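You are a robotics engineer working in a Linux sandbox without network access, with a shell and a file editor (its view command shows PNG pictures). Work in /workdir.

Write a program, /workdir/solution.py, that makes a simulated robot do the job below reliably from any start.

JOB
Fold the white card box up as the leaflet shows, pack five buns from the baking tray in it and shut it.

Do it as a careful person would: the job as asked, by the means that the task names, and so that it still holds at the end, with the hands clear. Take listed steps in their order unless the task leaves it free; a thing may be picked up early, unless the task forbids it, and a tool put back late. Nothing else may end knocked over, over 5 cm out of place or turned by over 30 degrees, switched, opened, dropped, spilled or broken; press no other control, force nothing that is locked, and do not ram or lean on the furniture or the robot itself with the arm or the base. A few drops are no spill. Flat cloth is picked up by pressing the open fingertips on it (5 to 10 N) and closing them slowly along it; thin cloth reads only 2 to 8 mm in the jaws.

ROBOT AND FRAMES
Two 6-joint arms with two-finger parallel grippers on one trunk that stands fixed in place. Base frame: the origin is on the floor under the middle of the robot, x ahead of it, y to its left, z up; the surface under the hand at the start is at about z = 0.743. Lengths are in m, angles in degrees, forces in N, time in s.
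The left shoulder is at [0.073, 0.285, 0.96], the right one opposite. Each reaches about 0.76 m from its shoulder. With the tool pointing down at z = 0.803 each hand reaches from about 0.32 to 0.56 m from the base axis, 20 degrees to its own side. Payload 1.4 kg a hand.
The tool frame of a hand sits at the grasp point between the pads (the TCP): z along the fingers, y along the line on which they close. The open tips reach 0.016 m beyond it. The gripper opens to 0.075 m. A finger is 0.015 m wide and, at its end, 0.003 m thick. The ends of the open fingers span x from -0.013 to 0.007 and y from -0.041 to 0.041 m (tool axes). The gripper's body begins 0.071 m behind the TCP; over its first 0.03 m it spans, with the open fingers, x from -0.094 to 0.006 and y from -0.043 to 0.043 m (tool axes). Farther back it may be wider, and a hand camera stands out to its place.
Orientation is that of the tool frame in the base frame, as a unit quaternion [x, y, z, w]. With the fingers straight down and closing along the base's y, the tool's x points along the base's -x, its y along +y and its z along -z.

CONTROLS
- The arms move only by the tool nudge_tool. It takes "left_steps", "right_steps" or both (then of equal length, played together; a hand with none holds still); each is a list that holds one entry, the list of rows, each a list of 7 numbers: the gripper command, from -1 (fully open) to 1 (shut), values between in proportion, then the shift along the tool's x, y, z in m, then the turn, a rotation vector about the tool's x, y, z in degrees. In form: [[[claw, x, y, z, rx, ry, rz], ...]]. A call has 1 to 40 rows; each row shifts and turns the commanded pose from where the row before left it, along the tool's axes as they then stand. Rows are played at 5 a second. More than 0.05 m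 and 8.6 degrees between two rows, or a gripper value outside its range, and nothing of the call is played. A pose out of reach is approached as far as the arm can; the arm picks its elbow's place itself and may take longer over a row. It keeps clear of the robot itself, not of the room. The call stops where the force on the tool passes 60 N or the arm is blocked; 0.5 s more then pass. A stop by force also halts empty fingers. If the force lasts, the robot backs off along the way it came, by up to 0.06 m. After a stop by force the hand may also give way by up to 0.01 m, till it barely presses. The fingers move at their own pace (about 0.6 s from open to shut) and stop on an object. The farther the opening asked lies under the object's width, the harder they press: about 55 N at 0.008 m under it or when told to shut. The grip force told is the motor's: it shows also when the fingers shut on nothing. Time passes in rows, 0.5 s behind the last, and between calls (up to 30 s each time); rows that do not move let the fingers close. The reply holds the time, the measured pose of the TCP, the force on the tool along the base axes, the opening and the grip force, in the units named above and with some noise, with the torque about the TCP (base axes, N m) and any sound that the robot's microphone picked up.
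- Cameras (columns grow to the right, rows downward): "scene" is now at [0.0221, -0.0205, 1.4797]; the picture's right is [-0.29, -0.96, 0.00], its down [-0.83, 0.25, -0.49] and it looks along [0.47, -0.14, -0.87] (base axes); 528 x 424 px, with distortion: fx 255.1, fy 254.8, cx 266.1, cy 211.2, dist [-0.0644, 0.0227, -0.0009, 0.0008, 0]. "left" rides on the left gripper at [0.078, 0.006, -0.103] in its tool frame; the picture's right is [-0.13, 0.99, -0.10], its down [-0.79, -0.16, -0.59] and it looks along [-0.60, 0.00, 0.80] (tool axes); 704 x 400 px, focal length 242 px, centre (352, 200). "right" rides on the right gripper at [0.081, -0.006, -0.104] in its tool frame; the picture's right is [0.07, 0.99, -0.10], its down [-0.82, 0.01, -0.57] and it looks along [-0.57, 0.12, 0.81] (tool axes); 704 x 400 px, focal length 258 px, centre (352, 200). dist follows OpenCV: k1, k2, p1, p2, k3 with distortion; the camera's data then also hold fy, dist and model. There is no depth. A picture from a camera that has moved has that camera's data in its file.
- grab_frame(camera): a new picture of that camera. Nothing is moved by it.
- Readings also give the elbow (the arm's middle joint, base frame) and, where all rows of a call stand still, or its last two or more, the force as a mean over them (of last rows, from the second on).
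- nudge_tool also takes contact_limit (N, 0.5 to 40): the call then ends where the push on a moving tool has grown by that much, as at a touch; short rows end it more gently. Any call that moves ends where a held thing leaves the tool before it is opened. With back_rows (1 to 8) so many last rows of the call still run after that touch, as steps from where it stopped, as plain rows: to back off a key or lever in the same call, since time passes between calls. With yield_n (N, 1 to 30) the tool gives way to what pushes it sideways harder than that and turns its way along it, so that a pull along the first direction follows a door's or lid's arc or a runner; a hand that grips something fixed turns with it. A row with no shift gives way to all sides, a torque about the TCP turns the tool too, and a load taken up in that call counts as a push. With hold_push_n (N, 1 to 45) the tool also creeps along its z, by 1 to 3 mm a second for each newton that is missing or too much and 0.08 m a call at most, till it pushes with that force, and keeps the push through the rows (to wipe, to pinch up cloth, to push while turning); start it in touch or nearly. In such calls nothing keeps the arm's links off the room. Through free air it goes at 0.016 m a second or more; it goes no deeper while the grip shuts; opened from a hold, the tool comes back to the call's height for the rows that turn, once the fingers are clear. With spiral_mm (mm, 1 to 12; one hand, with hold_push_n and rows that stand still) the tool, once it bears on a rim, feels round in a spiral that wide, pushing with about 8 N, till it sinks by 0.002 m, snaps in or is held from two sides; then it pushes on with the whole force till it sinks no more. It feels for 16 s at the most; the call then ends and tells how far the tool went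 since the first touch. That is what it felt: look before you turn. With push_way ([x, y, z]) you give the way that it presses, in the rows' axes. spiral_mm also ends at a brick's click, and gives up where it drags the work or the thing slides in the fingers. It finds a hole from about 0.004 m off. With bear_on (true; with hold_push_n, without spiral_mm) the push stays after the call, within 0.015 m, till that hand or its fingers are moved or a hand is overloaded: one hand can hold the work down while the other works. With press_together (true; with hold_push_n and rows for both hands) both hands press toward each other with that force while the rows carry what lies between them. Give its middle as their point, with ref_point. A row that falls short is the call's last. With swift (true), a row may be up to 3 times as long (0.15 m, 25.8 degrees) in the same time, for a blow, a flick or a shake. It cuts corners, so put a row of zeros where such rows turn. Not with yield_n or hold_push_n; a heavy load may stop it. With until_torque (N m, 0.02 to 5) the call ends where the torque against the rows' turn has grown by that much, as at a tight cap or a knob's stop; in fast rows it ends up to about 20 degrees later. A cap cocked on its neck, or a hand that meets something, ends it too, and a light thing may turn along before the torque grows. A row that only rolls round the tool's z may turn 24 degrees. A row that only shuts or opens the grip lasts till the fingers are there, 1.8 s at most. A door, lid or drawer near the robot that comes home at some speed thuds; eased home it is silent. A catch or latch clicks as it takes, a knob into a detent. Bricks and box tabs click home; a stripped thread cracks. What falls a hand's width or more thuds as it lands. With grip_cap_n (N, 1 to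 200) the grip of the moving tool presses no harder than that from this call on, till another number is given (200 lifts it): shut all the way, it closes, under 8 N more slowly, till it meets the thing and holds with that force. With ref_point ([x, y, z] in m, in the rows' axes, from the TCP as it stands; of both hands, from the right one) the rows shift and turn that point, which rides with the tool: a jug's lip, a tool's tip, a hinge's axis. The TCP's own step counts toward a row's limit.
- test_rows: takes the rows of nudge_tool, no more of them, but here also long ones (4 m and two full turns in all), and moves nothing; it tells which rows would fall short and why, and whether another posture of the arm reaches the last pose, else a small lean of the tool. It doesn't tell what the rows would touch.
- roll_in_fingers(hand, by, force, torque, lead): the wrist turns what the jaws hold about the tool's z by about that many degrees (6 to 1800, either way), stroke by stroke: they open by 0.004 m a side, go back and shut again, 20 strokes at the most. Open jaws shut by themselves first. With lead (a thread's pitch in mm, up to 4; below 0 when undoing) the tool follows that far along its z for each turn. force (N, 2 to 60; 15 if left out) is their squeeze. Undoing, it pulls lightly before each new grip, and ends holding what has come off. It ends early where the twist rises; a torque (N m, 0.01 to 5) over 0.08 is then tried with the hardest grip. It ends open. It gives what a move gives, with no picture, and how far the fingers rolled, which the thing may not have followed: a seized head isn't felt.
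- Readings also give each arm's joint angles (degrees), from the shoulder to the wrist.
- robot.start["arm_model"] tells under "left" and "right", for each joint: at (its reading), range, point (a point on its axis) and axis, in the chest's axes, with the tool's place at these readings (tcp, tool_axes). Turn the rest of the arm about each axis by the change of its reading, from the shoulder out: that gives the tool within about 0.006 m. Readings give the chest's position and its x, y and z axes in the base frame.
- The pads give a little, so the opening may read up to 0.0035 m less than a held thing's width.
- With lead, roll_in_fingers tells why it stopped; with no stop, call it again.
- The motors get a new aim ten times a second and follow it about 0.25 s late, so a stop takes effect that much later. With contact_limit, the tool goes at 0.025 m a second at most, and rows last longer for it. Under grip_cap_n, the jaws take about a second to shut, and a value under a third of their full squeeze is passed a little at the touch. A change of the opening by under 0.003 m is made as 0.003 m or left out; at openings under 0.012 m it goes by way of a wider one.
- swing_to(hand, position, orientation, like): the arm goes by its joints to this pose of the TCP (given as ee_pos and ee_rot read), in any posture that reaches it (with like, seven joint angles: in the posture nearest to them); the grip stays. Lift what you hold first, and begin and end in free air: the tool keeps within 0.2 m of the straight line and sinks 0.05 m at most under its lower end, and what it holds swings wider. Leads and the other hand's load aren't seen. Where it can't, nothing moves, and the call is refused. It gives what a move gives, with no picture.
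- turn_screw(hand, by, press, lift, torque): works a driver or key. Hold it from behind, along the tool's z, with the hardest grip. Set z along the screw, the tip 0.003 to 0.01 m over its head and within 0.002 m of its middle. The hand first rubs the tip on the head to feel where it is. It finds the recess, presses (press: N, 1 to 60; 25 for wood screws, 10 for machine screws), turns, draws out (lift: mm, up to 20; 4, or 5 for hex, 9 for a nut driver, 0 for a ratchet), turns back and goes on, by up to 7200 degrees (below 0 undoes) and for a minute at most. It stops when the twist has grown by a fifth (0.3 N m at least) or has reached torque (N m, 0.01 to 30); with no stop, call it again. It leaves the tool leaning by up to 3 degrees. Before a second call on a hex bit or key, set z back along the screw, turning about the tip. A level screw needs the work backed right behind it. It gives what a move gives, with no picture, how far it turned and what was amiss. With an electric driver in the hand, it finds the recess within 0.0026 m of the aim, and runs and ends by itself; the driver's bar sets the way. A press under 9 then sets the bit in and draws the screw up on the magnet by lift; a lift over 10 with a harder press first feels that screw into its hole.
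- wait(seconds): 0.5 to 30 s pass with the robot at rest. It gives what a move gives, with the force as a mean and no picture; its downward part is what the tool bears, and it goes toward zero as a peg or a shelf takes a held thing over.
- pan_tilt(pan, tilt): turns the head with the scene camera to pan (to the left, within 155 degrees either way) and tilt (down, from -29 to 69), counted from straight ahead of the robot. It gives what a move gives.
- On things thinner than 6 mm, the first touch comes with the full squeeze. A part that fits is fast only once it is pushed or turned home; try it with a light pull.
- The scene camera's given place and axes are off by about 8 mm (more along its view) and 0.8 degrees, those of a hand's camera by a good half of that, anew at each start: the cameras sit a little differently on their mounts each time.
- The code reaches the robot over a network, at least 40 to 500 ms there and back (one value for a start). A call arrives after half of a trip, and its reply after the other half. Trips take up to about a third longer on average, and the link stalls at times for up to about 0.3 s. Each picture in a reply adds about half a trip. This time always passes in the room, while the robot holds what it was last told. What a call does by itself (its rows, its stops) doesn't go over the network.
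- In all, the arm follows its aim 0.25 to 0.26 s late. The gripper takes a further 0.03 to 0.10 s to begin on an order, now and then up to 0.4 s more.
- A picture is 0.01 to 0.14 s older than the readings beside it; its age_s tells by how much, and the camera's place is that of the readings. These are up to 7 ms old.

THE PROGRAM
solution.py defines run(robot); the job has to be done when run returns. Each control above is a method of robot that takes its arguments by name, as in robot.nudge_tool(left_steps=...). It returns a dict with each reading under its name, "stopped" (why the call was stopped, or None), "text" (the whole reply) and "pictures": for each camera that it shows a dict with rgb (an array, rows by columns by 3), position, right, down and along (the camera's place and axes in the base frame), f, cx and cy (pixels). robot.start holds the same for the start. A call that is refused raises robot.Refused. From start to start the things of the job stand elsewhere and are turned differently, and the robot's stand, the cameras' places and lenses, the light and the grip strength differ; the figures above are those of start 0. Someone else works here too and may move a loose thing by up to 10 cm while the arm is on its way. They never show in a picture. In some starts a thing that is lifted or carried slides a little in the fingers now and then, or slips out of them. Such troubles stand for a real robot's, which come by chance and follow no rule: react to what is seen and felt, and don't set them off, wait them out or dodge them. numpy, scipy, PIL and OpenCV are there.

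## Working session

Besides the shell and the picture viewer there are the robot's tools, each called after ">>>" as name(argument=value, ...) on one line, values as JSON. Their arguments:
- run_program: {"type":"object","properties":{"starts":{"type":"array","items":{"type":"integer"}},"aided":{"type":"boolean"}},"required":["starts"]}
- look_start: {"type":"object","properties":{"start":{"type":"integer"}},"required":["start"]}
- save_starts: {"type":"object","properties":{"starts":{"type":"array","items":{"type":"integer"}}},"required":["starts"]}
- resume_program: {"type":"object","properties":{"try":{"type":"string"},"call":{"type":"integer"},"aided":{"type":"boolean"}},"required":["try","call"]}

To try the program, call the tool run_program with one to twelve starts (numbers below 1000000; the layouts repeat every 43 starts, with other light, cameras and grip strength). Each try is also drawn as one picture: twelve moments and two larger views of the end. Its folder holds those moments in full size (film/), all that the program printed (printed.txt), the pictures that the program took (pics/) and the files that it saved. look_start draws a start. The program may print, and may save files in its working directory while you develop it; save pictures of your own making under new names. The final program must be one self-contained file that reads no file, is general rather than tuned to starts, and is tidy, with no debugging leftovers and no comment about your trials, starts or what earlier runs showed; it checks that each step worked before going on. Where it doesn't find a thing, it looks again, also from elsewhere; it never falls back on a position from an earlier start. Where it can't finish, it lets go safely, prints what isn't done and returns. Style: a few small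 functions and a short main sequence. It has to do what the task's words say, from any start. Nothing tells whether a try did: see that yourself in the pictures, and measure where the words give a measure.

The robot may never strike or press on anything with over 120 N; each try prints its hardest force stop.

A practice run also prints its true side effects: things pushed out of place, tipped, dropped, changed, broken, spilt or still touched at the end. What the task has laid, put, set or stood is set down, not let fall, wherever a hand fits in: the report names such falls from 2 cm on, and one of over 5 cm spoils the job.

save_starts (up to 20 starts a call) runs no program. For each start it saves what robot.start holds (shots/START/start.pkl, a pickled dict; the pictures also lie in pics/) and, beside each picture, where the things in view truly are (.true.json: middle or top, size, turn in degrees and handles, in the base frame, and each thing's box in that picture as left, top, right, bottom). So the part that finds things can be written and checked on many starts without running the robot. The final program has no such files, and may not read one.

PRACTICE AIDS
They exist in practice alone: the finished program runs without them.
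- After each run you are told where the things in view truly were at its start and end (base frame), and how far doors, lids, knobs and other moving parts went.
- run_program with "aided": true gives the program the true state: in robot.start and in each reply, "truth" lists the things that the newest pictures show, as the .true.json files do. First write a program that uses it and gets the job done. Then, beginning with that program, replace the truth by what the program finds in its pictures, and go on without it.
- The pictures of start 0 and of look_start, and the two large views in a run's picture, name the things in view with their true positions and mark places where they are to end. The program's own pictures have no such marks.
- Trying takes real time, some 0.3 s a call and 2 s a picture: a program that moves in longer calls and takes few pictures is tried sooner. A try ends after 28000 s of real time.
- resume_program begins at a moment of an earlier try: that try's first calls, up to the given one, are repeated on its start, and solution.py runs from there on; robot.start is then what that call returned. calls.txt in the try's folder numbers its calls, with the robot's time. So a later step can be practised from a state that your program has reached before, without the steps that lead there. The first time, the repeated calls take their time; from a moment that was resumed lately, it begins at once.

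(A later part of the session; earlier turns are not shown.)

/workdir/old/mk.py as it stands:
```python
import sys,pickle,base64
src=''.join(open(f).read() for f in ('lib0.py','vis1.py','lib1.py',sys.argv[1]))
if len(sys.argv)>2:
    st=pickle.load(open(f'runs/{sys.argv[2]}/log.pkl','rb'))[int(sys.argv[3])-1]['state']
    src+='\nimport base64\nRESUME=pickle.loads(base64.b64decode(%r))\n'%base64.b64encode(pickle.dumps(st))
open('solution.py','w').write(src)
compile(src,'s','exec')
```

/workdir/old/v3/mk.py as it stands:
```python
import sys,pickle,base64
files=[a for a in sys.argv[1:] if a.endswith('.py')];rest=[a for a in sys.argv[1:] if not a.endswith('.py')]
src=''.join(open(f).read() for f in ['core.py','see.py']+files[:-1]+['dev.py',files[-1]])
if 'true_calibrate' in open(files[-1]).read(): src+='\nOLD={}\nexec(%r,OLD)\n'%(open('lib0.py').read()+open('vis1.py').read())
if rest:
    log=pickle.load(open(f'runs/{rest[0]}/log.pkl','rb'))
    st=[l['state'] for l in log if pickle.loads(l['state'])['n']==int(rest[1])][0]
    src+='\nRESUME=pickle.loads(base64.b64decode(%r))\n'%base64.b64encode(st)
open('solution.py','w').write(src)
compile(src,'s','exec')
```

```bash
cd /workdir && cat job.py dev.py mk.py
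```

```text
# ---------------------------------------------------------------- the job

LOCKED = dict.fromkeys(carried_by("front wall") + ["left side", "right side", "left front ear", "right front ear"], 89)


def fetch_the_blank(left, right, box, table):
    for draws_left in (3, 2, 1, 0):
        view = table.view()
        if find_blank(view, box) < 0.3:
            raise Failed("the flat box is not to be seen")
        table.chart(view, box)
        goal = table.station(box, 410, 230, twist(box.pose)[5], 0, 82)
        if box.is_at(goal, 25) or not draws_left:
            return
        draw(left, box, goal)
        park(left)


def calibrate_the_left_arm(left, right, box, table):
    seen = box.pose
    calibrate(left, box, [shift(0, 70, 110) @ turn(Z, -90), shift(40, 20, 120) @ turn(Y, -20) @ turn(Z, 70), shift(-70, 120, 130) @ turn(Y, 15)])
    move = shift(*(left.reading() - left.pose())[:3, 3])
    left.rebase(move)
    box.pose = move @ box.pose
    table.drift = box.pose @ inv(seen) @ table.drift


def raise_the_sides(left, right, box, table):
    sides = [("left side", 30, 82), ("right side", -30, 64)]
    crease(left, box, *sides[int(box.pose[X, 3] < 365)][:2], 160, 60)
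    for name, along, footing in sides:
        slide(left, box, table.station(box, 410, 230, -1, 3, footing))
        crease(left, box, name, along, 160, 77)


def calibrate_the_right_arm(left, right, box, table):
    known = box.pose
    left.travel(box.pose @ shift(0, 150, 130) @ turn(Z, -90), 0).go()
    calibrate(right, box, [shift(0, -170, 70) @ turn(Z, 80) @ turn(Y, -15), shift(-60, -130, 120) @ turn(X, 15) @ turn(Z, 20), shift(30, -160, 120) @ turn(X, 20) @ turn(Z, 140)])
    right.rebase(known @ inv(box.pose))
    box.pose = known


def fold_the_ears(left, right, box, table):
    slide(left, box, table.station(box, 410, 230, -1, 3, 64))
    for x, lean, names in (65, 3, ("left front ear", "left back ear")), (-58, 12, ("right back ear", "right front ear")):
        pin(right, box, [shift(x, -183, 1.5) @ turn(Y, -lean - more) @ turn(X, 23 + more) for more in (0, 4, 8, 12)], 20)
        look(left, box)
        for name in names:
            fold_ear(left, box, name, 145 if "front" in name else 152)
    park(right.to())


def crease_the_front(left, right, box, table):
    slide(left, box, table.station(box, 410, 230, -1, 3, 64))
    crease(left, box, "inner wall", 0, 165, 74)
    crease(left, box, "front wall", 0, 90, 22)


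def lock_the_front(left, right, box, table):
    if box.angles["front wall"] < 80:
        slide(left, box, table.station(box, 390, 195, -20, 6, 76, 610))
        pin(left, box, [shift(0, 10, 1.5) @ turn(X, -28) @ way for way in leans(0, 10, -10)], 30)
        roll_front(right, box)
        park(right)
        box.angles.update(LOCKED if right.clicked else {"front wall": 52, "wall top": 43, "inner wall": 70})
        look(left.to(), box, ["front wall"])
    if box.angles["front wall"] < 80:
        raise Failed("the tabs did not click home")
    box.angles.update(LOCKED)


def fold_the_wings_and_the_flap(left, right, box, table):
    slide(left, box, table.station(box, 405, 140, 2, 3, 25))
    crease(left, box, "lid flap", 0, 96, 42)
    crease(left, box, "right lid wing", -100, 165, 84)
    slide(left, box, table.station(box, 430, 140, 0, 6, 70))
    crease(left, box, "left lid wing", 100, 165, 84)


def raise_the_back_wall(left, right, box, table):
    slide(left, box, table.station(box, 390, 130, -8, 3, 97, 590))
    left.travel(box.pose @ shift(0, 300, 100), box.level(100)).go()
    pin(right, box, [shift(0, -20, 1.5) @ turn(X, 30) @ way for way in leans(0, -10, -20)], 22)
    look(left, box, ["lid flap"])
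    raise_back(left, box)
    right.to().go(30)
    park(right)
    park(left)


def pack_the_buns(left, right, box, table):
    """The right hand brings the buns in; the left one passes the first two on to the back."""
    for _ in range(16):
        view = table.view()
        locate(view, box, ["back wall"])
        buns, seated = find_buns(view, box), []
        for seat in SEATS:
            place = carry(box.pose, [*seat, 15])
            buns.sort(key=lambda bun: norm(bun - place))
            if not buns:
                raise Failed("a bun is not to be seen")
            if norm(buns[0] - place) > 11:
                break
            seated.append(buns.pop(0))
        else:
            return
        arm = left if carry(inv(box.pose), buns[0])[Y] > -90 else right
        move_bun(arm, box, buns[0], seat if arm is left else SEATS[max(2, len(seated))], seated)
        park(arm)
    raise Failed("the buns do not stay in their places")


def shut_the_lid(left, right, box, table):
    approach(right, box, box.pose @ shift(0, -110, 100) @ turn(Z, 80) @ turn(Y, -15), 100)
    shut(left, right, box)
    box.angles.update({"back wall": 88, "lid": 92, "lid flap": 85})
    park(right)
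    look(left, box, ["lid"])
    park(left)
    if box.angles["lid"] < 86:
        raise Failed("the lid sprang open")


STEPS = [fetch_the_blank, calibrate_the_left_arm, raise_the_sides, calibrate_the_right_arm, fold_the_ears, crease_the_front,
         lock_the_front, fold_the_wings_and_the_flap, raise_the_back_wall, pack_the_buns, shut_the_lid]


def let_go(*arms):
    for arm in arms:
        arm.forget()
        with suppress(Failed):
            arm.to(width=min(OPEN, arm.opening() + 20), rows=5).go()
    for arm in arms:
        with suppress(Failed):
            arm.to(arm.over(arm.aim, arm.aim[Z, 3] + 50), step=10).go()
        with suppress(Failed):
            park(arm)


def attempt(step, left, right, box, table):
    """Do a step. If it fails, let go, see anew how the box lies, and try again."""
    for count in range(4):
        try:
            if count and step is not fetch_the_blank:
                match([table.view()], box, 40)
            if count and STEPS.index(step) in range(2, 9):
                left.travel(shift(*box.pose[:2, 3], box.level(120)) @ shift(-40, 40), 0).go()
                look(left, box, [name for name in PANELS if 8 < box.angles[name] < 70 and name != "wall top"])
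            step(left, right, box, table)
            return True
        except (Failed, table.robot.Refused) as trouble:
            print(f"Trying to {step.__name__.replace('_', ' ')}: {trouble}.")
            let_go(right, left)
    return False


def run(robot):
    left, right = Arm(robot, "left"), Arm(robot, "right")
    left.other, right.other = right, left
    box, table = Box(np.eye(4)), Table(robot)
    park(left)
    park(right)
    for done, step in enumerate(STEPS):
        if not attempt(step, left, right, box, table):
            print("Not done:", ", ".join(step.__name__.replace("_", " ") for step in STEPS[done:]))
            return


import pickle, base64, traceback, sys, zlib
np.set_printoptions(precision=1, suppress=True, linewidth=170)
RESUME = None
G = {}
SHORT = {"left side": "Ls", "right side": "Rs", "left front ear": "LF", "right front ear": "RF", "left back ear": "LB", "right back ear": "RB", "front wall": "fw", "wall top": "wt", "inner wall": "iw", "back wall": "bw", "lid": "lid", "left lid wing": "Lw", "right lid wing": "Rw", "lid flap": "fl"}
LONG = {v: k for k, v in SHORT.items()}
TRUE = {}


def note(*a):
    with open("notes.txt", "a") as f:
        print(*a, file=f)


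def take_truth(r):
    for t in r.get("truth", []):
        if t["name"].startswith("white card box"):
            TRUE[t["name"][15:]] = t
    TRUE["buns"] = [np.multiply(1000, t["centre"]) for t in r.get("truth", []) if t["name"] == "bun"]
    TRUE["now"] = {t["name"][15:] for t in r.get("truth", [])}


def true_box():
    c = np.array(TRUE[""]["centre"]) * 1000
    a = TRUE[""]["yaw"]
    piv = {"front wall": -90, "back wall": 90, "left side": 180, "right side": 0}
    ds = [np.angle(complex(*(np.array(TRUE[k]["pivot"]) * 1000 - c)[:2]) * np.exp(-1j * np.radians(a + v))) for k, v in piv.items() if k in TRUE["now"]]
    box = Box(shift(*c) @ turn(Z, a + np.degrees(np.mean(ds + [0]))))
    for k in SHORT:
        if k in TRUE:
            box.angles[k] = TRUE[k]["now"]
    return box


def truth_text():
    if "" not in TRUE:
        return ""
    t = TRUE[""]
    out = f"box {' '.join(str(round(v * 1000)) for v in t['centre'])} {t['yaw']:.0f}" + (f" tilt {t['tilt']}" if t["tilt"] else "")
    return out + "".join(f" {s}{'' if k in TRUE['now'] else '?'}{TRUE[k]['now']:.0f}" for k, s in SHORT.items() if k in TRUE and abs(TRUE[k]["now"]) > 1.5)


class Spy:
    def __init__(self, robot):
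        self.real, self.start, self.Refused, self.log = robot, dict(robot.start), robot.Refused, []
        self.n0, self.told = 0, []
        if RESUME:
            self.start = dict(RESUME["start"], **robot.start)
            TRUE.update(RESUME["true"])
            self.n0 = RESUME["n"]
        self.last = self.start
        take_truth(robot.start)

    def state(self):
        out = {k: {n: v for n, v in o.__dict__.items() if n not in ("robot", "queue", "reply", "view", "other")} for k, o in G.items()}
        return pickle.dumps(dict(out, n=self.n0 + len(self.log), true=TRUE, start={k: v for k, v in dict(self.start, **self.last).items() if k not in ("pictures", "truth")}))

    def __getattr__(self, name):
        def call(**kw):
            r = getattr(self.real, name)(**kw)
            if name == "test_rows":
                if "every row is in reach" not in r["text"]:
                    note("   TEST", r["text"][:260].replace("\n", " "))
                self.log.append(dict(self.last, call=name, pictures={}))
                self.log[-1]["state"] = self.state()
                return r
            take_truth(r) if "truth" in r else 0
            self.log.append(dict(r, call=name))
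            words = [self.n0 + len(self.log), name[:4]]
            if "left_ee_pos" in r:
                self.last = r
            else:
                self.log[-1] = dict(self.last, **self.log[-1])
            for side in ("left", "right"):
                if side + "_steps" in kw and name == "nudge_tool" and side in G:
                    a = G[side]
                    a.reply = r
                    B = G["box"].pose
                    p, g = inv(B) @ a.pose(), inv(B) @ a.aim
                    words[1:] = [f"{r['t']:.0f}s", side[0], np.round(p[:3, 3]).astype(int), "err", np.round(np.r_[(p - g)[:3, 3], twist(p @ inv(g))[3:]]).astype(int), f"w {a.opening():.1f}/{a.width:.0f}"]
            extra = [l for l in r.get("text", "").split("\n") if not l.startswith(("t:", "left_", "right_", "chest", "head", "left joints", "right joints"))]
            if name != "grab_frame":
                now = truth_text().split()
                note(*words, "|", *now[1:5] * (now[:5] != self.told[:5]), *[w for w in now[5:] if w not in self.told and "?" not in w], *extra)
                self.told = [w.replace("?", "") for w in now]
            self.log[-1]["state"] = self.state()
            return r
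        return call

    def mark(self, text=""):
        if self.log:
            self.log[-1]["state"] = self.state()
        note("##", text, "call", self.n0 + len(self.log), truth_text())


def run(robot):
    spy = Spy(robot)
    L, R = G["left"], G["right"] = Arm(spy, "left"), Arm(spy, "right")
    G["box"] = Box(np.eye(4))
    L.other, R.other = R, L
    table = Table(spy)
    try:
        if RESUME:
            for k in G:
                G[k].__dict__.update(RESUME[k])
            table.__dict__.update(RESUME["table"])
            for k in ("left", "right"):
                glance(G[k])
        else:
            park(L), park(R)
        main(L, R, G["box"], table)
    except SystemError:
        pass
    except Exception:
        print(traceback.format_exc()[-600:])
    finally:
        spy.grab_frame(camera="scene")
        robot.pan_tilt(pan=150, tilt=-25)
        pickle.dump(spy.log, open("log.pkl", "wb"))
        pickle.dump({k: v for k, v in table.__dict__.items() if k != "robot"}, open("table.pkl", "wb"))


FIRST, LAST, TROUBLES = 0, 99, []


def main(L, R, box, table):
    for k, step in list(enumerate(STEPS))[FIRST:LAST]:
        ok = attempt(step, L, R, box, table)
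        L.robot.mark(f"{k} {step.__name__}")
        if not ok:
            return print("NOT DONE", k)


def let_go(*arms, real=let_go):
    note("!! FAILED", sys.exc_info()[1], [f"{f.name}:{f.lineno}" for f in traceback.extract_tb(sys.exc_info()[2]) if f.name != "g"][1:])
    real(*arms)
    TROUBLES.append(1)
    if len(TROUBLES) > 2 or arms[0].reply["t"] > 1700:
        raise SystemError("enough")


def find_buns(view, box, real=find_buns):
    buns = real(view, box)
    note("    buns", *[np.round(carry(inv(box.pose), b)[:2]).astype(int) for b in buns], "true", *([np.round(carry(inv(true_box().pose), b)).astype(int) for b in TRUE.get("buns", [])] if "" in TRUE else []))
    return buns


def watched(f):
    def g(arm, box, *a, **k):
        r = f(arm, box, *a, **k)
        if "" in TRUE:
            t = true_box()
            e = twist(inv(t.pose) @ box.pose)
            note("   ", f.__name__, f"{r:.2f}", "pose err", e[[0, 1, 2, 5]], *[f"{SHORT[n]} {box.angles[n]:.0f}/{t.angles[n]:.0f}" for n in SHORT if abs(box.angles[n] - t.angles[n]) > 2.5], "off", arm.offsets - (arm.usual if f.__name__ != "calibrate" else 0))
        else:
            note("   ", f.__name__, f"{r:.2f}", twist(box.pose)[[0, 1, 2, 5]], *[f"{SHORT[n]}{box.angles[n]:.0f}" for n in SHORT if abs(box.angles[n]) > 2.5])
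        arm.robot.log[-1]["state"] = arm.robot.state()
        return r
    return g


look, calibrate, approach = watched(look), watched(calibrate), watched(approach)
# mk.py [extra.py] [first:last] [RUN CALL]
import sys,pickle,base64,zlib
A=sys.argv[1:]
extra=[a for a in A if a.endswith('.py')];span=[a for a in A if ':' in a];rest=[a for a in A if a not in extra+span]
src=''.join(open(f).read() for f in ['core.py','see.py','fold.py','buns.py','job.py']+(['dev.py']+extra if A!=['final'] else []))
if span: src+='\nFIRST,LAST=%s,%s\n'%tuple(span[0].split(':'))
if len(rest)==2:
    log=pickle.load(open(f'runs/{rest[0]}/log.pkl','rb'))
    st=[s for s in (pickle.loads(l['state']) for l in log) if s['n']==int(rest[1])][0]
    st['table']=pickle.load(open(f'runs/{rest[0]}/table.pkl','rb'))
    src+='\nRESUME=pickle.loads(zlib.decompress(base64.b64decode(%r)))\n'%base64.b64encode(zlib.compress(pickle.dumps(st)))
open('solution.py','w').write(src)
compile(src,'s','exec')
```

```bash
cd /workdir && python3 mk.py && wc -l solution.py && ls runs | tail -8
```

```text
1278 solution.py
071_start7
072_start7
073_start0
073_start10
073_start20
073_start28
073_start7
073_start8
```

>>> run_program(starts=[7,0,8,10,20,28], aided=true)

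```text
start 7: the program ran to its end; ended at 127 s after 112 calls; force stops 0; side effects: none; picture: runs/074_start7/film.png
truly, at the start (base frame, m): white card box middle [0.414, 0.245, 0.733], turned -1.0 degrees; bun middle [0.472, -0.262, 0.748], turned 77.0 degrees; white card box inside top [0.414, 0.246, 0.734], turned -1.0 degrees; bun middle [0.467, -0.172, 0.748], turned -101.0 degrees; bun middle [0.406, -0.224, 0.748], turned 42.0 degrees; bun middle [0.528, -0.089, 0.748], turned -33.0 degrees; bun middle [0.431, -0.041, 0.748], turned 81.0 degrees; white card box front wall middle [0.412, 0.123, 0.733], turned to -0.0 degrees (shut 90.0, open 0.0); white card box left front ear middle [0.296, 0.124, 0.733], turned to -0.0 degrees (shut 90.0, open 0.0); white card box wall top middle [0.412, 0.096, 0.733], turned to -0.0 degrees (shut 90.0, open 0.0); baking tray middle [0.461, -0.153, 0.736], turned -12.0 degrees; white card box inner wall middle [0.412, 0.068, 0.733], turned to 0.0 degrees (shut 90.0, open 0.0); white card box left side middle [0.297, 0.246, 0.733], turned to 0.0 degrees (shut 90.0, open 0.0); white card box right front ear middle [0.528, 0.121, 0.733], turned to -0.0 degrees (shut 90.0, open 0.0); white card box right side middle [0.53, 0.243, 0.733], turned to 0.0 degrees (shut 90.0, open 0.0); white card box back wall middle [0.415, 0.366, 0.733], turned to -0.0 degrees (shut 90.0, open 0.0)
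truly, at the end (base frame, m): white card box middle [0.422, 0.245, 0.733], turned 0.0 degrees; bun middle [0.472, -0.262, 0.748], turned 77.0 degrees; white card box inside top [0.422, 0.246, 0.734], turned 0.0 degrees; bun middle [0.406, -0.224, 0.748], turned 42.0 degrees; white card box left lid wing middle [0.315, 0.485, 0.733], turned to 0.0 degrees (shut 90.0, open 0.0); white card box left back ear middle [0.307, 0.365, 0.741], turned to 0.0 degrees (shut 90.0, open 0.0); white card box lid middle [0.422, 0.482, 0.733], turned to 0.0 degrees (shut 90.0, open 0.0); white card box lid flap middle [0.421, 0.593, 0.733], turned to 0.0 degrees (shut 90.0, open 0.0); white card box back wall middle [0.422, 0.366, 0.733], turned to -0.0 degrees (shut 90.0, open 0.0); white card box left side middle [0.308, 0.244, 0.741], turned to 19.2 degrees (shut 90.0, open 0.0); white card box right lid wing middle [0.528, 0.485, 0.733], turned to 0.0 degrees (shut 90.0, open 0.0); white card box right back ear middle [0.538, 0.366, 0.733], turned to 0.0 degrees (shut 90.0, open 0.0); white card box right side middle [0.539, 0.245, 0.733], turned to 0.0 degrees (shut 90.0, open 0.0)
truly, parts that move: white card box front wall turns from 90 (shut) to 0 (open) degrees: -0 at the start, -0 to -0 on the way, 0 at the end; white card box left front ear turns from 90 (shut) to 0 (open) degrees: -0 at the start, -0 to -0 on the way, 0 at the end; white card box wall top turns from 90 (shut) to 0 (open) degrees: -0 at the start, -0 to -0 on the way, -0 at the end; white card box inner wall turns from 90 (shut) to 0 (open) degrees: 0 at the start, 0 to 0 on the way, -0 at the end; white card box left side turns from 90 (shut) to 0 (open) degrees: 0 at the start, 0 to 38.7 on the way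, 19.2 at the end; white card box right front ear turns from 90 (shut) to 0 (open) degrees: -0 at the start, -0 to -0 on the way, -0 at the end; white card box right side turns from 90 (shut) to 0 (open) degrees: 0 at the start, 0 to 0 on the way, 0 at the end; white card box back wall turns from 90 (shut) to 0 (open) degrees: -0 at the start, -0 to -0 on the way, -0 at the end
Trying to raise the sides: the left arm was stopped on its way.
Trying to raise the sides: the left arm was stopped on its way.
Trying to raise the sides: the left arm was stopped on its way.

start 0: the program ran to its end; ended at 188 s after 142 calls; force stops 0; side effects: none; picture: runs/074_start0/film.png
truly, at the start (base frame, m): white card box middle [0.449, 0.038, 0.744], turned -4.0 degrees; bun middle [0.418, -0.237, 0.759], turned -158.0 degrees; white card box inside top [0.449, 0.04, 0.746], turned -4.0 degrees; bun middle [0.327, -0.416, 0.759], turned 102.0 degrees; bun middle [0.479, -0.296, 0.759], turned 156.0 degrees; bun middle [0.349, -0.343, 0.759], turned -112.0 degrees; bun middle [0.258, -0.351, 0.759], turned -38.0 degrees; baking tray middle [0.371, -0.322, 0.748], turned 125.0 degrees; white card box left side middle [0.333, 0.045, 0.744], turned to 0.0 degrees (shut 90.0, open 0.0); white card box left front ear middle [0.326, -0.077, 0.744], turned to -0.0 degrees (shut 90.0, open 0.0); white card box left back ear middle [0.341, 0.166, 0.744], turned to 0.0 degrees (shut 90.0, open 0.0); white card box front wall middle [0.442, -0.083, 0.744], turned to -0.0 degrees (shut 90.0, open 0.0); white card box wall top middle [0.44, -0.111, 0.744], turned to -0.0 degrees (shut 90.0, open 0.0); white card box inner wall middle [0.438, -0.138, 0.744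], turned to 0.0 degrees (shut 90.0, open 0.0); white card box back wall middle [0.457, 0.159, 0.744], turned to -0.0 degrees (shut 90.0, open 0.0); white card box right side middle [0.565, 0.031, 0.744], turned to 0.0 degrees (shut 90.0, open 0.0)
truly, at the end (base frame, m): white card box middle [0.414, 0.217, 0.745], turned -5.0 degrees; bun middle [0.418, -0.237, 0.759], turned -158.0 degrees; white card box inside top [0.414, 0.219, 0.746], turned -5.0 degrees; bun middle [0.327, -0.416, 0.759], turned 102.0 degrees; bun middle [0.479, -0.296, 0.759], turned 156.0 degrees; bun middle [0.349, -0.343, 0.759], turned -112.0 degrees; bun middle [0.258, -0.351, 0.759], turned -38.0 degrees; white card box left lid wing middle [0.33, 0.466, 0.745], turned to 0.0 degrees (shut 90.0, open 0.0); white card box left back ear middle [0.312, 0.347, 0.755], turned to 0.0 degrees (shut 90.0, open 0.0); white card box lid middle [0.435, 0.453, 0.745], turned to -0.0 degrees (shut 90.0, open 0.0); white card box lid flap middle [0.445, 0.564, 0.745], turned to 0.0 degrees (shut 90.0, open 0.0); baking tray middle [0.371, -0.322, 0.748], turned 125.0 degrees; white card box back wall middle [0.425, 0.338, 0.745], turned to 0.0 degrees (shut 90.0, open 0.0); white card box left side middle [0.301, 0.227, 0.755], turned to 24.8 degrees (shut 90.0, open 0.0); white card box right lid wing middle [0.541, 0.447, 0.745], turned to 0.0 degrees (shut 90.0, open 0.0); white card box right back ear middle [0.54, 0.327, 0.745], turned to 0.0 degrees (shut 90.0, open 0.0)
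truly, parts that move: white card box left side turns from 90 (shut) to 0 (open) degrees: 0 at the start, 0 to 47 on the way, 24.8 at the end; white card box left front ear turns from 90 (shut) to 0 (open) degrees: -0 at the start, -0 to -0 on the way, 0 at the end; white card box left back ear turns from 90 (shut) to 0 (open) degrees: 0 at the start, 0 to 0 on the way, 0 at the end; white card box front wall turns from 90 (shut) to 0 (open) degrees: -0 at the start, -0 to 0.1 on the way, 0 at the end; white card box wall top turns from 90 (shut) to 0 (open) degrees: -0 at the start, -0 to -0 on the way, -0 at the end; white card box inner wall turns from 90 (shut) to 0 (open) degrees: 0 at the start, 0 to 0 on the way, -0 at the end; white card box back wall turns from 90 (shut) to 0 (open) degrees: -0 at the start, -0 to 0.1 on the way, 0 at the end; white card box right side turns from 90 (shut) to 0 (open) degrees: 0 at the start, 0 to 0 on the way, 0 at the end
Trying to raise the sides: the left arm was stopped on its way.
Trying to raise the sides: the left arm was stopped on its way.
Trying to raise the sides: the left arm was stopped on its way.

start 8: the program ran to its end; ended at 168 s after 131 calls; force stops 0; side effects: none; picture: runs/074_start8/film.png
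truly, at the start (base frame, m): white card box middle [0.441, 0.195, 0.743], turned 11.0 degrees; bun middle [0.519, -0.124, 0.759], turned -74.0 degrees; white card box inside top [0.44, 0.196, 0.744], turned 11.0 degrees; bun middle [0.367, -0.158, 0.759], turned 98.0 degrees; bun middle [0.461, -0.17, 0.759], turned 111.0 degrees; bun middle [0.408, -0.231, 0.759], turned -46.0 degrees; bun middle [0.565, -0.178, 0.759], turned 106.0 degrees; white card box left front ear middle [0.35, 0.052, 0.743], turned to -0.0 degrees (shut 90.0, open 0.0); white card box left side middle [0.327, 0.173, 0.743], turned to 0.0 degrees (shut 90.0, open 0.0); white card box front wall middle [0.463, 0.075, 0.743], turned to -0.0 degrees (shut 90.0, open 0.0); white card box wall top middle [0.469, 0.048, 0.743], turned to -0.0 degrees (shut 90.0, open 0.0); white card box inner wall middle [0.474, 0.021, 0.743], turned to 0.0 degrees (shut 90.0, open 0.0); white card box left back ear middle [0.304, 0.291, 0.743], turned to 0.0 degrees (shut 90.0, open 0.0); white card box back wall middle [0.418, 0.314, 0.743], turned to -0.0 degrees (shut 90.0, open 0.0); baking tray middle [0.467, -0.178, 0.746], turned 107.0 degrees; white card box right front ear middle [0.578, 0.096, 0.743], turned to -0.0 degrees (shut 90.0, open 0.0)
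truly, at the end (base frame, m): white card box middle [0.451, 0.228, 0.743], turned 13.0 degrees; white card box inside top [0.45, 0.23, 0.744], turned 13.0 degrees; bun middle [0.461, -0.17, 0.759], turned 111.0 degrees; bun middle [0.408, -0.231, 0.759], turned -46.0 degrees; bun middle [0.565, -0.178, 0.759], turned 106.0 degrees; white card box left back ear middle [0.313, 0.32, 0.754], turned to 0.0 degrees (shut 90.0, open 0.0); white card box back wall middle [0.424, 0.346, 0.743], turned to 0.1 degrees (shut 90.0, open 0.0); white card box left side middle [0.34, 0.203, 0.754], turned to 26.8 degrees (shut 90.0, open 0.0); baking tray middle [0.467, -0.178, 0.746], turned 107.0 degrees; white card box right side middle [0.564, 0.254, 0.743], turned to 0.0 degrees (shut 90.0, open 0.0)
truly, parts that move: white card box left front ear turns from 90 (shut) to 0 (open) degrees: -0 at the start, -0 to -0 on the way, 0 at the end; white card box left side turns from 90 (shut) to 0 (open) degrees: 0 at the start, 0 to 53.8 on the way, 26.8 at the end; white card box front wall turns from 90 (shut) to 0 (open) degrees: -0 at the start, -0 to 0.1 on the way, 0 at the end; white card box wall top turns from 90 (shut) to 0 (open) degrees: -0 at the start, -0 to -0 on the way, 0 at the end; white card box inner wall turns from 90 (shut) to 0 (open) degrees: 0 at the start, 0 to 0 on the way, 0 at the end; white card box left back ear turns from 90 (shut) to 0 (open) degrees: 0 at the start, 0 to 0 on the way, 0 at the end; white card box back wall turns from 90 (shut) to 0 (open) degrees: -0 at the start, -0 to 0.2 on the way, 0.1 at the end; white card box right front ear turns from 90 (shut) to 0 (open) degrees: -0 at the start, -0 to -0 on the way, 0 at the end
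Trying to raise the sides: the left arm was stopped on its way.
Trying to raise the sides: the left arm was stopped on its way.
Trying to raise the sides: the left arm was stopped on its way.

start 10: the program ran to its end; ended at 130 s after 118 calls; force stops 0; side effects: none; picture: runs/074_start10/film.png
truly, at the start (base frame, m): white card box middle [0.42, 0.288, 0.738], turned -35.0 degrees; bun middle [0.377, -0.019, 0.754], turned -151.0 degrees; white card box inside top [0.421, 0.289, 0.74], turned -35.0 degrees; bun middle [0.362, -0.192, 0.754], turned 58.0 degrees; bun middle [0.397, -0.1, 0.754], turned -61.0 degrees; bun middle [0.439, -0.182, 0.754], turned -171.0 degrees; bun middle [0.456, -0.014, 0.754], turned -25.0 degrees; baking tray middle [0.405, -0.091, 0.742], turned 0.0 degrees; white card box inner wall middle [0.318, 0.144, 0.738], turned to 0.0 degrees (shut 90.0, open 0.0); white card box wall top middle [0.334, 0.166, 0.738], turned to -0.0 degrees (shut 90.0, open 0.0); white card box front wall middle [0.35, 0.189, 0.738], turned to -0.0 degrees (shut 90.0, open 0.0); white card box left front ear middle [0.255, 0.255, 0.738], turned to -0.0 degrees (shut 90.0, open 0.0); white card box right front ear middle [0.444, 0.121, 0.738], turned to -0.0 degrees (shut 90.0, open 0.0); white card box left side middle [0.325, 0.355, 0.738], turned to 0.0 degrees (shut 90.0, open 0.0); white card box right side middle [0.515, 0.221, 0.738], turned to 0.0 degrees (shut 90.0, open 0.0); white card box back wall middle [0.49, 0.387, 0.738], turned to -0.0 degrees (shut 90.0, open 0.0)
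truly, at the end (base frame, m): white card box middle [0.422, 0.285, 0.739], turned -35.0 degrees; white card box inside top [0.423, 0.286, 0.74], turned -35.0 degrees; bun middle [0.439, -0.182, 0.754], turned -171.0 degrees; white card box left back ear middle [0.4, 0.447, 0.753], turned to 0.0 degrees (shut 90.0, open 0.0); white card box left side middle [0.331, 0.348, 0.754], turned to 37.6 degrees (shut 90.0, open 0.0); white card box left lid wing middle [0.472, 0.543, 0.739], turned to 0.0 degrees (shut 90.0, open 0.0); white card box back wall middle [0.491, 0.384, 0.738], turned to -0.0 degrees (shut 90.0, open 0.0); white card box lid middle [0.558, 0.479, 0.738], turned to 0.0 degrees (shut 90.0, open 0.0); white card box right back ear middle [0.586, 0.318, 0.739], turned to 0.2 degrees (shut 90.0, open 0.0); white card box lid flap middle [0.622, 0.571, 0.739], turned to 0.0 degrees (shut 90.0, open 0.0); white card box right side middle [0.517, 0.218, 0.739], turned to 0.0 degrees (shut 90.0, open 0.0)
truly, parts that move: white card box inner wall turns from 90 (shut) to 0 (open) degrees: 0 at the start, 0 to 0 on the way, -0 at the end; white card box wall top turns from 90 (shut) to 0 (open) degrees: -0 at the start, -0 to -0 on the way, -0 at the end; white card box front wall turns from 90 (shut) to 0 (open) degrees: -0 at the start, -0 to 0.1 on the way, 0 at the end; white card box left front ear turns from 90 (shut) to 0 (open) degrees: -0 at the start, -0 to 0.1 on the way, 0.1 at the end; white card box right front ear turns from 90 (shut) to 0 (open) degrees: -0 at the start, -0 to -0 on the way, -0 at the end; white card box left side turns from 90 (shut) to 0 (open) degrees: 0 at the start, 0 to 69.7 on the way, 37.6 at the end; white card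 box right side turns from 90 (shut) to 0 (open) degrees: 0 at the start, 0 to 0 on the way, 0 at the end; white card box back wall turns from 90 (shut) to 0 (open) degrees: -0 at the start, -0 to -0 on the way, -0 at the end
Trying to raise the sides: the left arm was stopped on its way.
Trying to raise the sides: the left arm was stopped on its way.
Trying to raise the sides: the left arm was stopped on its way.

start 20: the program ran to its end; ended at 438 s after 314 calls; force stops 0; side effects: none; picture: runs/074_start20/film.png
truly, at the start (base frame, m): white card box middle [0.273, 0.279, 0.732], turned 8.0 degrees; bun middle [0.485, 0.007, 0.747], turned -153.0 degrees; white card box inside top [0.273, 0.28, 0.733], turned 8.0 degrees; bun middle [0.45, -0.18, 0.747], turned 8.0 degrees; bun middle [0.41, -0.018, 0.747], turned 88.0 degrees; bun middle [0.376, -0.167, 0.747], turned -177.0 degrees; bun middle [0.401, -0.105, 0.747], turned -103.0 degrees; baking tray middle [0.427, -0.092, 0.736], turned -9.0 degrees; white card box right front ear middle [0.405, 0.174, 0.732], turned to -0.0 degrees (shut 90.0, open 0.0); white card box front wall middle [0.29, 0.158, 0.732], turned to -0.0 degrees (shut 90.0, open 0.0); white card box wall top middle [0.294, 0.131, 0.732], turned to -0.0 degrees (shut 90.0, open 0.0); white card box inner wall middle [0.298, 0.104, 0.732], turned to 0.0 degrees (shut 90.0, open 0.0); white card box right side middle [0.388, 0.295, 0.732], turned to 0.0 degrees (shut 90.0, open 0.0); white card box left front ear middle [0.176, 0.141, 0.732], turned to -0.0 degrees (shut 90.0, open 0.0); white card box right back ear middle [0.37, 0.415, 0.732], turned to 0.0 degrees (shut 90.0, open 0.0); white card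 box back wall middle [0.256, 0.399, 0.732], turned to -0.0 degrees (shut 90.0, open 0.0)
truly, at the end (base frame, m): white card box middle [0.424, 0.286, 0.732], turned 1.0 degrees; white card box inside top [0.424, 0.287, 0.734], turned 1.0 degrees; bun middle [0.45, -0.18, 0.747], turned 8.0 degrees; white card box left lid wing middle [0.313, 0.524, 0.732], turned to 0.2 degrees (shut 90.0, open 0.0); white card box left back ear middle [0.308, 0.404, 0.742], turned to 0.1 degrees (shut 90.0, open 0.0); white card box lid middle [0.42, 0.523, 0.732], turned to -0.0 degrees (shut 90.0, open 0.0); white card box back wall middle [0.422, 0.407, 0.732], turned to -0.0 degrees (shut 90.0, open 0.0); white card box left side middle [0.31, 0.283, 0.742], turned to 24.8 degrees (shut 90.0, open 0.0); white card box right back ear middle [0.52, 0.408, 0.756], turned to -1.2 degrees (shut 90.0, open 0.0); white card box right lid wing middle [0.526, 0.528, 0.732], turned to 0.2 degrees (shut 90.0, open 0.0); white card box right side middle [0.522, 0.287, 0.756], turned to 75.7 degrees (shut 90.0, open 0.0)
truly, parts that move: white card box right front ear turns from 90 (shut) to 0 (open) degrees: -0 at the start, -1.5 to -0 on the way, -1.2 at the end; white card box front wall turns from 90 (shut) to 0 (open) degrees: -0 at the start, -0 to 0.1 on the way, 0 at the end; white card box wall top turns from 90 (shut) to 0 (open) degrees: -0 at the start, -0 to -0 on the way, -0 at the end; white card box inner wall turns from 90 (shut) to 0 (open) degrees: 0 at the start, 0 to 0 on the way, 0 at the end; white card box right side turns from 90 (shut) to 0 (open) degrees: 0 at the start, 0 to 135.1 on the way, 75.7 at the end; white card box left front ear turns from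 90 (shut) to 0 (open) degrees: -0 at the start, -0 to 0.2 on the way, 0.1 at the end; white card box right back ear turns from 90 (shut) to 0 (open) degrees: 0 at the start, -1.5 to 0.1 on the way, -1.2 at the end; white card box back wall turns from 90 (shut) to 0 (open) degrees: -0 at the start, -0 to 0.2 on the way, -0 at the end
Trying to raise the sides: the left arm was stopped on its way.
Trying to raise the sides: the left arm was stopped on its way.
Trying to raise the sides: the left arm was stopped on its way.

start 28: the program ran to its end; ended at 936 s after 632 calls; force stops 0; side effects: none; picture: runs/074_start28/film.png
truly, at the start (base frame, m): white card box middle [0.538, 0.15, 0.745], turned 36.0 degrees; bun middle [0.583, -0.141, 0.76], turned 67.0 degrees; white card box inside top [0.537, 0.151, 0.747], turned 36.0 degrees; bun middle [0.672, -0.111, 0.76], turned -2.0 degrees; bun middle [0.481, -0.098, 0.76], turned -98.0 degrees; bun middle [0.652, -0.204, 0.76], turned 14.0 degrees; bun middle [0.48, -0.166, 0.76], turned 115.0 degrees; white card box left back ear middle [0.373, 0.179, 0.745], turned to 0.0 degrees (shut 90.0, open 0.0); white card box left lid wing middle [0.31, 0.281, 0.745], turned to 0.0 degrees (shut 90.0, open 0.0); white card box left side middle [0.444, 0.081, 0.745], turned to 0.0 degrees (shut 90.0, open 0.0); white card box back wall middle [0.466, 0.248, 0.745], turned to -0.0 degrees (shut 90.0, open 0.0); white card box lid middle [0.398, 0.341, 0.745], turned to -0.0 degrees (shut 90.0, open 0.0); white card box left front ear middle [0.516, -0.017, 0.745], turned to -0.0 degrees (shut 90.0, open 0.0); white card box lid flap middle [0.332, 0.431, 0.745], turned to -0.0 degrees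 (shut 90.0, open 0.0); white card box right back ear middle [0.56, 0.316, 0.745], turned to 0.0 degrees (shut 90.0, open 0.0); white card box front wall middle [0.609, 0.052, 0.745], turned to -0.0 degrees (shut 90.0, open 0.0)
truly, at the end (base frame, m): white card box middle [0.445, 0.21, 0.745], turned -6.0 degrees; bun middle [0.583, -0.141, 0.76], turned 67.0 degrees; white card box inside top [0.446, 0.211, 0.747], turned -6.0 degrees; bun middle [0.672, -0.111, 0.76], turned -2.0 degrees; bun middle [0.652, -0.204, 0.76], turned 14.0 degrees; bun middle [0.48, -0.166, 0.76], turned 115.0 degrees; white card box lid middle [0.47, 0.446, 0.745], turned to 0.0 degrees (shut 90.0, open 0.0); white card box back wall middle [0.458, 0.33, 0.745], turned to -0.0 degrees (shut 90.0, open 0.0); white card box left side middle [0.35, 0.22, 0.769], turned to 79.0 degrees (shut 90.0, open 0.0); white card box right back ear middle [0.523, 0.296, 0.774], turned to 87.4 degrees (shut 90.0, open 0.0); white card box right lid wing middle [0.576, 0.438, 0.745], turned to 0.1 degrees (shut 90.0, open 0.0); white card box left front ear middle [0.368, 0.12, 0.775], turned to 81.9 degrees (shut 90.0, open 0.0)
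truly, parts that move: white card box left back ear turns from 90 (shut) to 0 (open) degrees: 0 at the start, -4.6 to 151.6 on the way, 87.6 at the end; white card box left lid wing turns from 90 (shut) to 0 (open) degrees: 0 at the start, 0 to 0 on the way, -0 at the end; white card box left side turns from 90 (shut) to 0 (open) degrees: 0 at the start, 0 to 136.8 on the way, 79 at the end; white card box back wall turns from 90 (shut) to 0 (open) degrees: -0 at the start, -0 to 0.6 on the way, -0 at the end; white card box lid turns from 90 (shut) to 0 (open) degrees: -0 at the start, -0.2 to -0 on the way, 0 at the end; white card box left front ear turns from 90 (shut) to 0 (open) degrees: -0 at the start, -4.6 to 141 on the way, 81.9 at the end; white card box lid flap turns from 90 (shut) to 0 (open) degrees: -0 at the start, -0 to -0 on the way, 0 at the end; white card box right back ear turns from 90 (shut) to 0 (open) degrees: 0 at the start, -5.3 to 151.4 on the way, 87.4 at the end
Trying to raise the sides: the left side would not fold.
Trying to raise the sides: the box has strayed.
Trying to fold the ears: the box is not to be seen.
```

```bash
cd /workdir && sed -n 1,200p runs/074_start7/notes.txt | cut -c1-260 | tail -60
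```

```text
3 4s l [250 502 960] err [0 2 0 0 0 0] w 75.0/75 |
5 7s r [ 247 -499  959] err [-3  1 -1  0  1  0] w 75.0/75 |
## 0 fetch_the_blank call 6 box 414 245 733 -1
8 14s l [  0  67 110] err [ 0 -3  0  0  0  0] w 75.0/75 |
11 23s l [ 40  17 121] err [ 0 -3  1  0  0  0] w 75.0/75 |
13 24s l [ 40  18 121] err [ 0 -2  1 -1  0  0] w 75.0/75 |
16 28s l [-69 119 130] err [ 1 -1  0  0 -1  0] w 75.0/75 |
    calibrate 0.93 pose err [ 2.8 -3.9  0.6 -0.4] off [-0.1 -0.2 -0.2 -0.4 -1.8 -0.2]
## 1 calibrate_the_left_arm call 17 box 414 245 733 -1
19 35s l [-112   14   22] err [-1 -1  0  0  0  1] w 75.0/75 |
    approach 0.90 pose err [-2.7 -1.6  0.4 -0.3] off [-0.  -0.1 -0.1  0.4 -0.1 -0. ]
22 39s l [-120   17   -4] err [-8  2 -1  0  3  0] w 74.3/75 |
24 40s l [-122   16   -4] err [-15   1  -2   0   4   0] w 67.4/52 | 412 245 733 -1
26 41s l [-115   17   -1] err [-8  2 -2  0  2  0] w 60.7/52 | Ls4
28 43s l [-112   18    3] err [-8  3 -1  0  2  0] w 60.0/52 | 413 245 733 -1 Ls15
30 44s l [-110   18    7] err [-6  3 -2  1  2  0] w 59.1/52 | Ls25
32 46s l [-128   13   27] err [-26  -2  15  -1   7  -1] w 54.1/52 | 422 245 733 0 Ls11 stops so far: 1 stopped in row 3 (left hand): the arm was blocked (hand on something outside); the commanded pose is now the measured one
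!! FAILED the left arm was stopped on its way ['raise_the_sides:977', 'crease:735', 'lever:714', 'go:276', 'fail:154']
34 47s r [-153 -745  226] err [-2  1  0  0  0  0] w 75.0/75 | stops so far: 1
36 49s l [-118   15   22] err [10  2 -5  1 -2  0] w 73.6/74 | stops so far: 1
38 51s r [-153 -746  276] err [-1  0  0  0  0  0] w 75.0/75 | stops so far: 1
40 52s r [-149 -746  227] err [-1  0  0  0  0  0] w 75.0/75 | stops so far: 1
42 54s l [-110   15   60] err [ 18   2 -17   1  -5   1] w 73.8/74 | stops so far: 1
44 58s l [-164  252  214] err [  2  -2 -12   2  -5   0] w 73.8/75 | stops so far: 1
47 61s l [-42  39 120] err [-2 -1  0  0  0  0] w 73.8/75 | stops so far: 1
49 63s l [-103  108  117] err [-3 -2 -3  0  0  0] w 73.8/75 | stops so far: 1
    look 0.83 pose err [ 0.4  1.9  0.4 -0.4] Ls 0/11 off [ 0.   0.   0.  -0.2 -0.  -0. ]
52 68s l [-111   16   25] err [0 1 3 0 0 0] w 73.8/75 | stops so far: 1
    approach 0.85 pose err [-2.3 -1.7  0.4 -0.4] Ls 0/11 off [-0.   0.   0.   0.2 -0.   0. ]
55 71s l [-121   17   -4] err [-10   2  -1   0   3   1] w 73.1/75 | stops so far: 1
57 72s l [-122   18   -5] err [-14   2  -3   0   4   1] w 65.3/52 | 420 245 733 0 stops so far: 1
59 74s l [-116   19   -2] err [-10   4  -3   0   3   1] w 59.8/52 | Ls16 stops so far: 1
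61 75s l [-112   19    2] err [-8  4 -2  1  2  1] w 58.9/52 | Ls26 stops so far: 1
63 77s l [-109   19    6] err [-6  4 -3  1  1  1] w 57.7/52 | Ls36 stops so far: 1
65 79s l [-131   15   24] err [-30   0  12   0   7   0] w 51.5/52 | 421 245 733 0 Ls18 stops so far: 2 stopped in row 3 (left hand): the arm was blocked (hand on something outside); the commanded pose is now the measured one
!! FAILED the left arm was stopped on its way ['raise_the_sides:977', 'crease:735', 'lever:714', 'go:276', 'fail:154']
67 80s r [-169 -744  226] err [ 0  0 -1  0  0  0] w 75.0/75 | 422 245 733 0 Ls17 stops so far: 2
69 82s l [-129   16   22] err [ 1  1 -2  0  0  0] w 70.8/72 | Ls14 stops so far: 2
71 84s r [-168 -742  277] err [1 1 0 0 0 0] w 75.0/75 | stops so far: 2
73 85s r [-166 -742  226] err [2 2 0 0 0 0] w 75.0/75 | stops so far: 2
75 87s l [-111   17   58] err [ 20   2 -16   1  -7   1] w 71.3/72 | stops so far: 2
77 91s l [-170  255  214] err [  1  -2 -13   2  -7   1] w 75.0/75 | stops so far: 2
80 94s l [-39  37 123] err [ 1 -3  3 -1  0  0] w 75.0/75 | stops so far: 2
82 96s l [-100  108  120] err [ 0 -2  0  0  0 -1] w 75.0/75 | stops so far: 2
    look 0.82 pose err [ 0.5  1.4  0.4 -0.3] Ls 0/14 off [ 0.   0.  -0.  -0.2  0.  -0. ]
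85 100s l [-114   15   23] err [-2  0  0  0  0  0] w 75.0/75 | stops so far: 2
    approach 0.84 pose err [-2.2 -2.1  0.4 -0.3] Ls 0/14 off [-0.   0.   0.   0.2 -0.1  0. ]
88 104s l [-121   18   -5] err [-10   3  -2   1   3   1] w 74.3/75 | stops so far: 2
90 105s l [-122   18   -5] err [-15   3  -2   0   4   1] w 67.6/52 | 420 245 733 0 stops so far: 2
92 106s l [-117   17   -3] err [-10   2  -3   1   3   1] w 59.8/52 | Ls18 stops so far: 2
94 108s l [-112   19    2] err [-8  4 -2  1  2  1] w 58.9/52 | Ls28 stops so far: 2
96 110s l [-108   18    6] err [-6  3 -3  1  1  1] w 57.5/52 | Ls39 stops so far: 2
98 112s l [-118   16   20] err [-18   1   8   0   4   0] w 54.1/52 | 422 244 733 0 Ls19 stops so far: 3 stopped in row 3 (left hand): the arm was blocked (hand on something outside); the commanded pose is now the measured one
!! FAILED the left arm was stopped on its way ['raise_the_sides:977', 'crease:735', 'lever:714', 'go:276', 'fail:154']
100 113s r [-165 -741  225] err [ 0  1 -2  0  0  0] w 75.0/75 | stops so far: 3
102 115s l [-118   17   21] err [0 1 1 0 0 0] w 73.6/74 | stops so far: 3
104 117s r [-165 -741  276] err [1 0 0 0 0 0] w 75.0/75 | stops so far: 3
106 118s r [-167 -744  226] err [ 0 -1 -1  0  0  0] w 75.0/75 | stops so far: 3
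108 120s l [-108   16   57] err [ 10   1 -13   0  -3   0] w 74.1/74 | 422 245 733 0 stops so far: 3
110 124s l [-172  254  217] err [ -1  -2 -10   1  -3   1] w 74.1/75 | stops so far: 3
```

```bash
cd /workdir && python3 strokes.py 074_start20 | cut -c1-220; echo; python3 strokes.py 074_start28 | cut -c1-220; cat old/fold.py 2>/dev/null | sed -n 15,60p; ls old
```

```text
## 0 fetch_the_blank call 51 box 353 284 732 11
## 1 calibrate_the_left_arm call 62 box 353 284 732 11
64 Rs 73/0(-5) 59/0(1) 54/5(0) 53/5(2) 53/5(2) 53/5(4) 41/5(-1) -> 5
91 Ls 74/0(5) 52/0(-6) 52/0(-10) 51/0(-9) 51/0(-9) 51/0(-10) 38/0(0) -> 0
118 Rs 74/5(-5) 66/5(-6) 65/4(-8) 64/14(-9) 63/24(-9) 62/36(-9) 41/12(-15) -> 12
145 Rs 75/12(-6) 62/12(-11) 60/32(-12) 58/44(-11) 56/55(-11) 56/55(-11) 75/28(-1) -> 28
168 Rs 75/28(-7) 62/29(-12) 56/50(-14) 51/64(-12) 44/70(-9) 44/70(-7) 75/38(1) -> 38
191 Rs 75/38(-6) 61/38(-13) 54/61(-14) 44/84(-16) 17/126(-22) 14/135(-12) 75/76(0) -> 76
!! FAILED the left arm was stopped on its way ['raise_the_sides:980', 'crease:735', 'lever:714', 'go:276', 'fail:154']
221 Ls 74/0(8) 69/0(14) 63/4(9) 62/15(6) 61/26(4) 56/12(15) 75/12(2) -> 12 0
!! FAILED the left arm was stopped on its way ['raise_the_sides:977', 'crease:735', 'lever:714', 'go:276', 'fail:154']
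254 Ls 74/12(9) 69/12(14) 62/14(8) 61/25(6) 59/36(4) 54/18(18) 75/18(1) -> 18 0
!! FAILED the left arm was stopped on its way ['raise_the_sides:977', 'crease:735', 'lever:714', 'go:276', 'fail:154']

## 0 fetch_the_blank call 21 box 512 178 745 37
## 1 calibrate_the_left_arm call 32 box 512 178 745 37
34 Ls 74/0(9) 68/0(6) 66/2(4) 53/2(-3) 52/2(0) 52/2(-2) 41/2(-7) -> 2
61 Ls 74/2(10) 68/2(10) 66/3(7) 53/3(-1) 52/3(3) 52/3(0) 42/3(-5) -> 3
88 Ls 75/3(8) 72/3(6) 67/3(3) 54/3(-4) 51/3(-2) 51/3(-3) 40/3(-8) -> 3
115 Ls 75/3(9) 69/3(6) 67/3(5) 51/3(-5) 50/3(-1) 49/3(-2) 38/3(-8) -> 3
142 Ls 73/3(12) 70/3(11) 64/3(8) 51/3(1) 50/3(4) 50/3(2) 38/3(-3) -> 3
169 Ls 75/3(8) 69/3(6) 67/3(4) 51/3(-5) 50/3(-1) 49/3(-3) 39/3(-8) -> 3
196 Ls 75/3(8) 69/3(6) 67/3(4) 54/3(-4) 49/3(-3) 50/3(-3) 40/3(-8) -> 3
223 Ls 74/3(10) 70/3(10) 66/3(7) 53/3(0) 52/3(3) 52/3(1) 41/3(-5) -> 3
250 Ls 75/3(8) 66/3(5) 66/2(4) 65/12(2) 64/23(-1) 63/33(-3) 61/44(-4) -> 21
277 Ls 75/21(6) 61/21(1) 59/41(-1) 56/54(-4) 53/66(-5) 53/66(-4) 75/35(2) -> 35
!! FAILED the left side would not fold ['raise_the_sides:977', 'crease:737']
321 Ls 75/35(8) 60/38(0) 34/85(-12) 18/123(-10) 14/136(-7) 14/137(-6) 75/79(1) -> 79
351 Ls 73/79(0) 55/79(-4) 51/79(-6) 51/79(-8) 51/79(-8) 51/79(-5) 41/79(0) -> 79
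378 Ls 73/79(0) 54/79(-10) 50/79(-13) 50/79(-15) 50/79(-7) 50/78(4) 42/78(10) -> 78
405 Rs 74/0(-6) 61/0(-4) 61/5(-3) 60/15(-4) 60/25(-2) 53/11(-3) 41/11(-6) -> 11 8
432 Rs 75/11(-5) 61/12(-11) 59/30(-8) 58/42(-8) 56/53(-9) 56/53(-8) 75/27(-1) -> 27
455 Rs 75/27(-5) 60/27(-12) 56/47(-10) 49/60(-7) 40/62(-5) 39/63(-2) 75/33(2) -> 33
!! FAILED the box has strayed ['raise_the_sides:980', 'crease:731']
506 Rs 74/33(-4) 59/33(-11) 52/57(-10) 21/103(-19) 12/116(-5) 10/119(-3) 75/67(-1) -> 67 61
529 Rs 75/67(-5) 54/71(-15) 38/113(-17) 29/135(-12) 26/137(-8) 26/137(-7) 75/80(-2) -> 80
## 2 raise_the_sides call 550 box 443 229 745 -5 Ls79 Rs80
## 3 calibrate_the_right_arm call 561 box 443 229 745 -5 Ls?79 Rs?80
!! FAILED the box is not to be seen ['fold_the_ears:997', 'fold_ear:798', 'look:573']
cal.pkl
cal1.py
cal2.py
e1.py
e10.py
e11.py
e12.py
e13.py
e14.py
e15.py
e16.py
e17.py
e18.py
e19.py
e2.py
e20.py
e21.py
e22.py
e23.py
e24.py
e25.py
e3.py
e4.py
e5.py
e6.py
e7.py
e8.py
e9.py
fold0.py
fold1.py
fold2.py
lib1.py
mk.py
reach.py
t1.py
t10.py
t11.py
t12.py
t13.py
t14.py
t2.py
t3.py
t4.py
t5.py
t6.py
t7.py
t8.py
t9.py
v3
```

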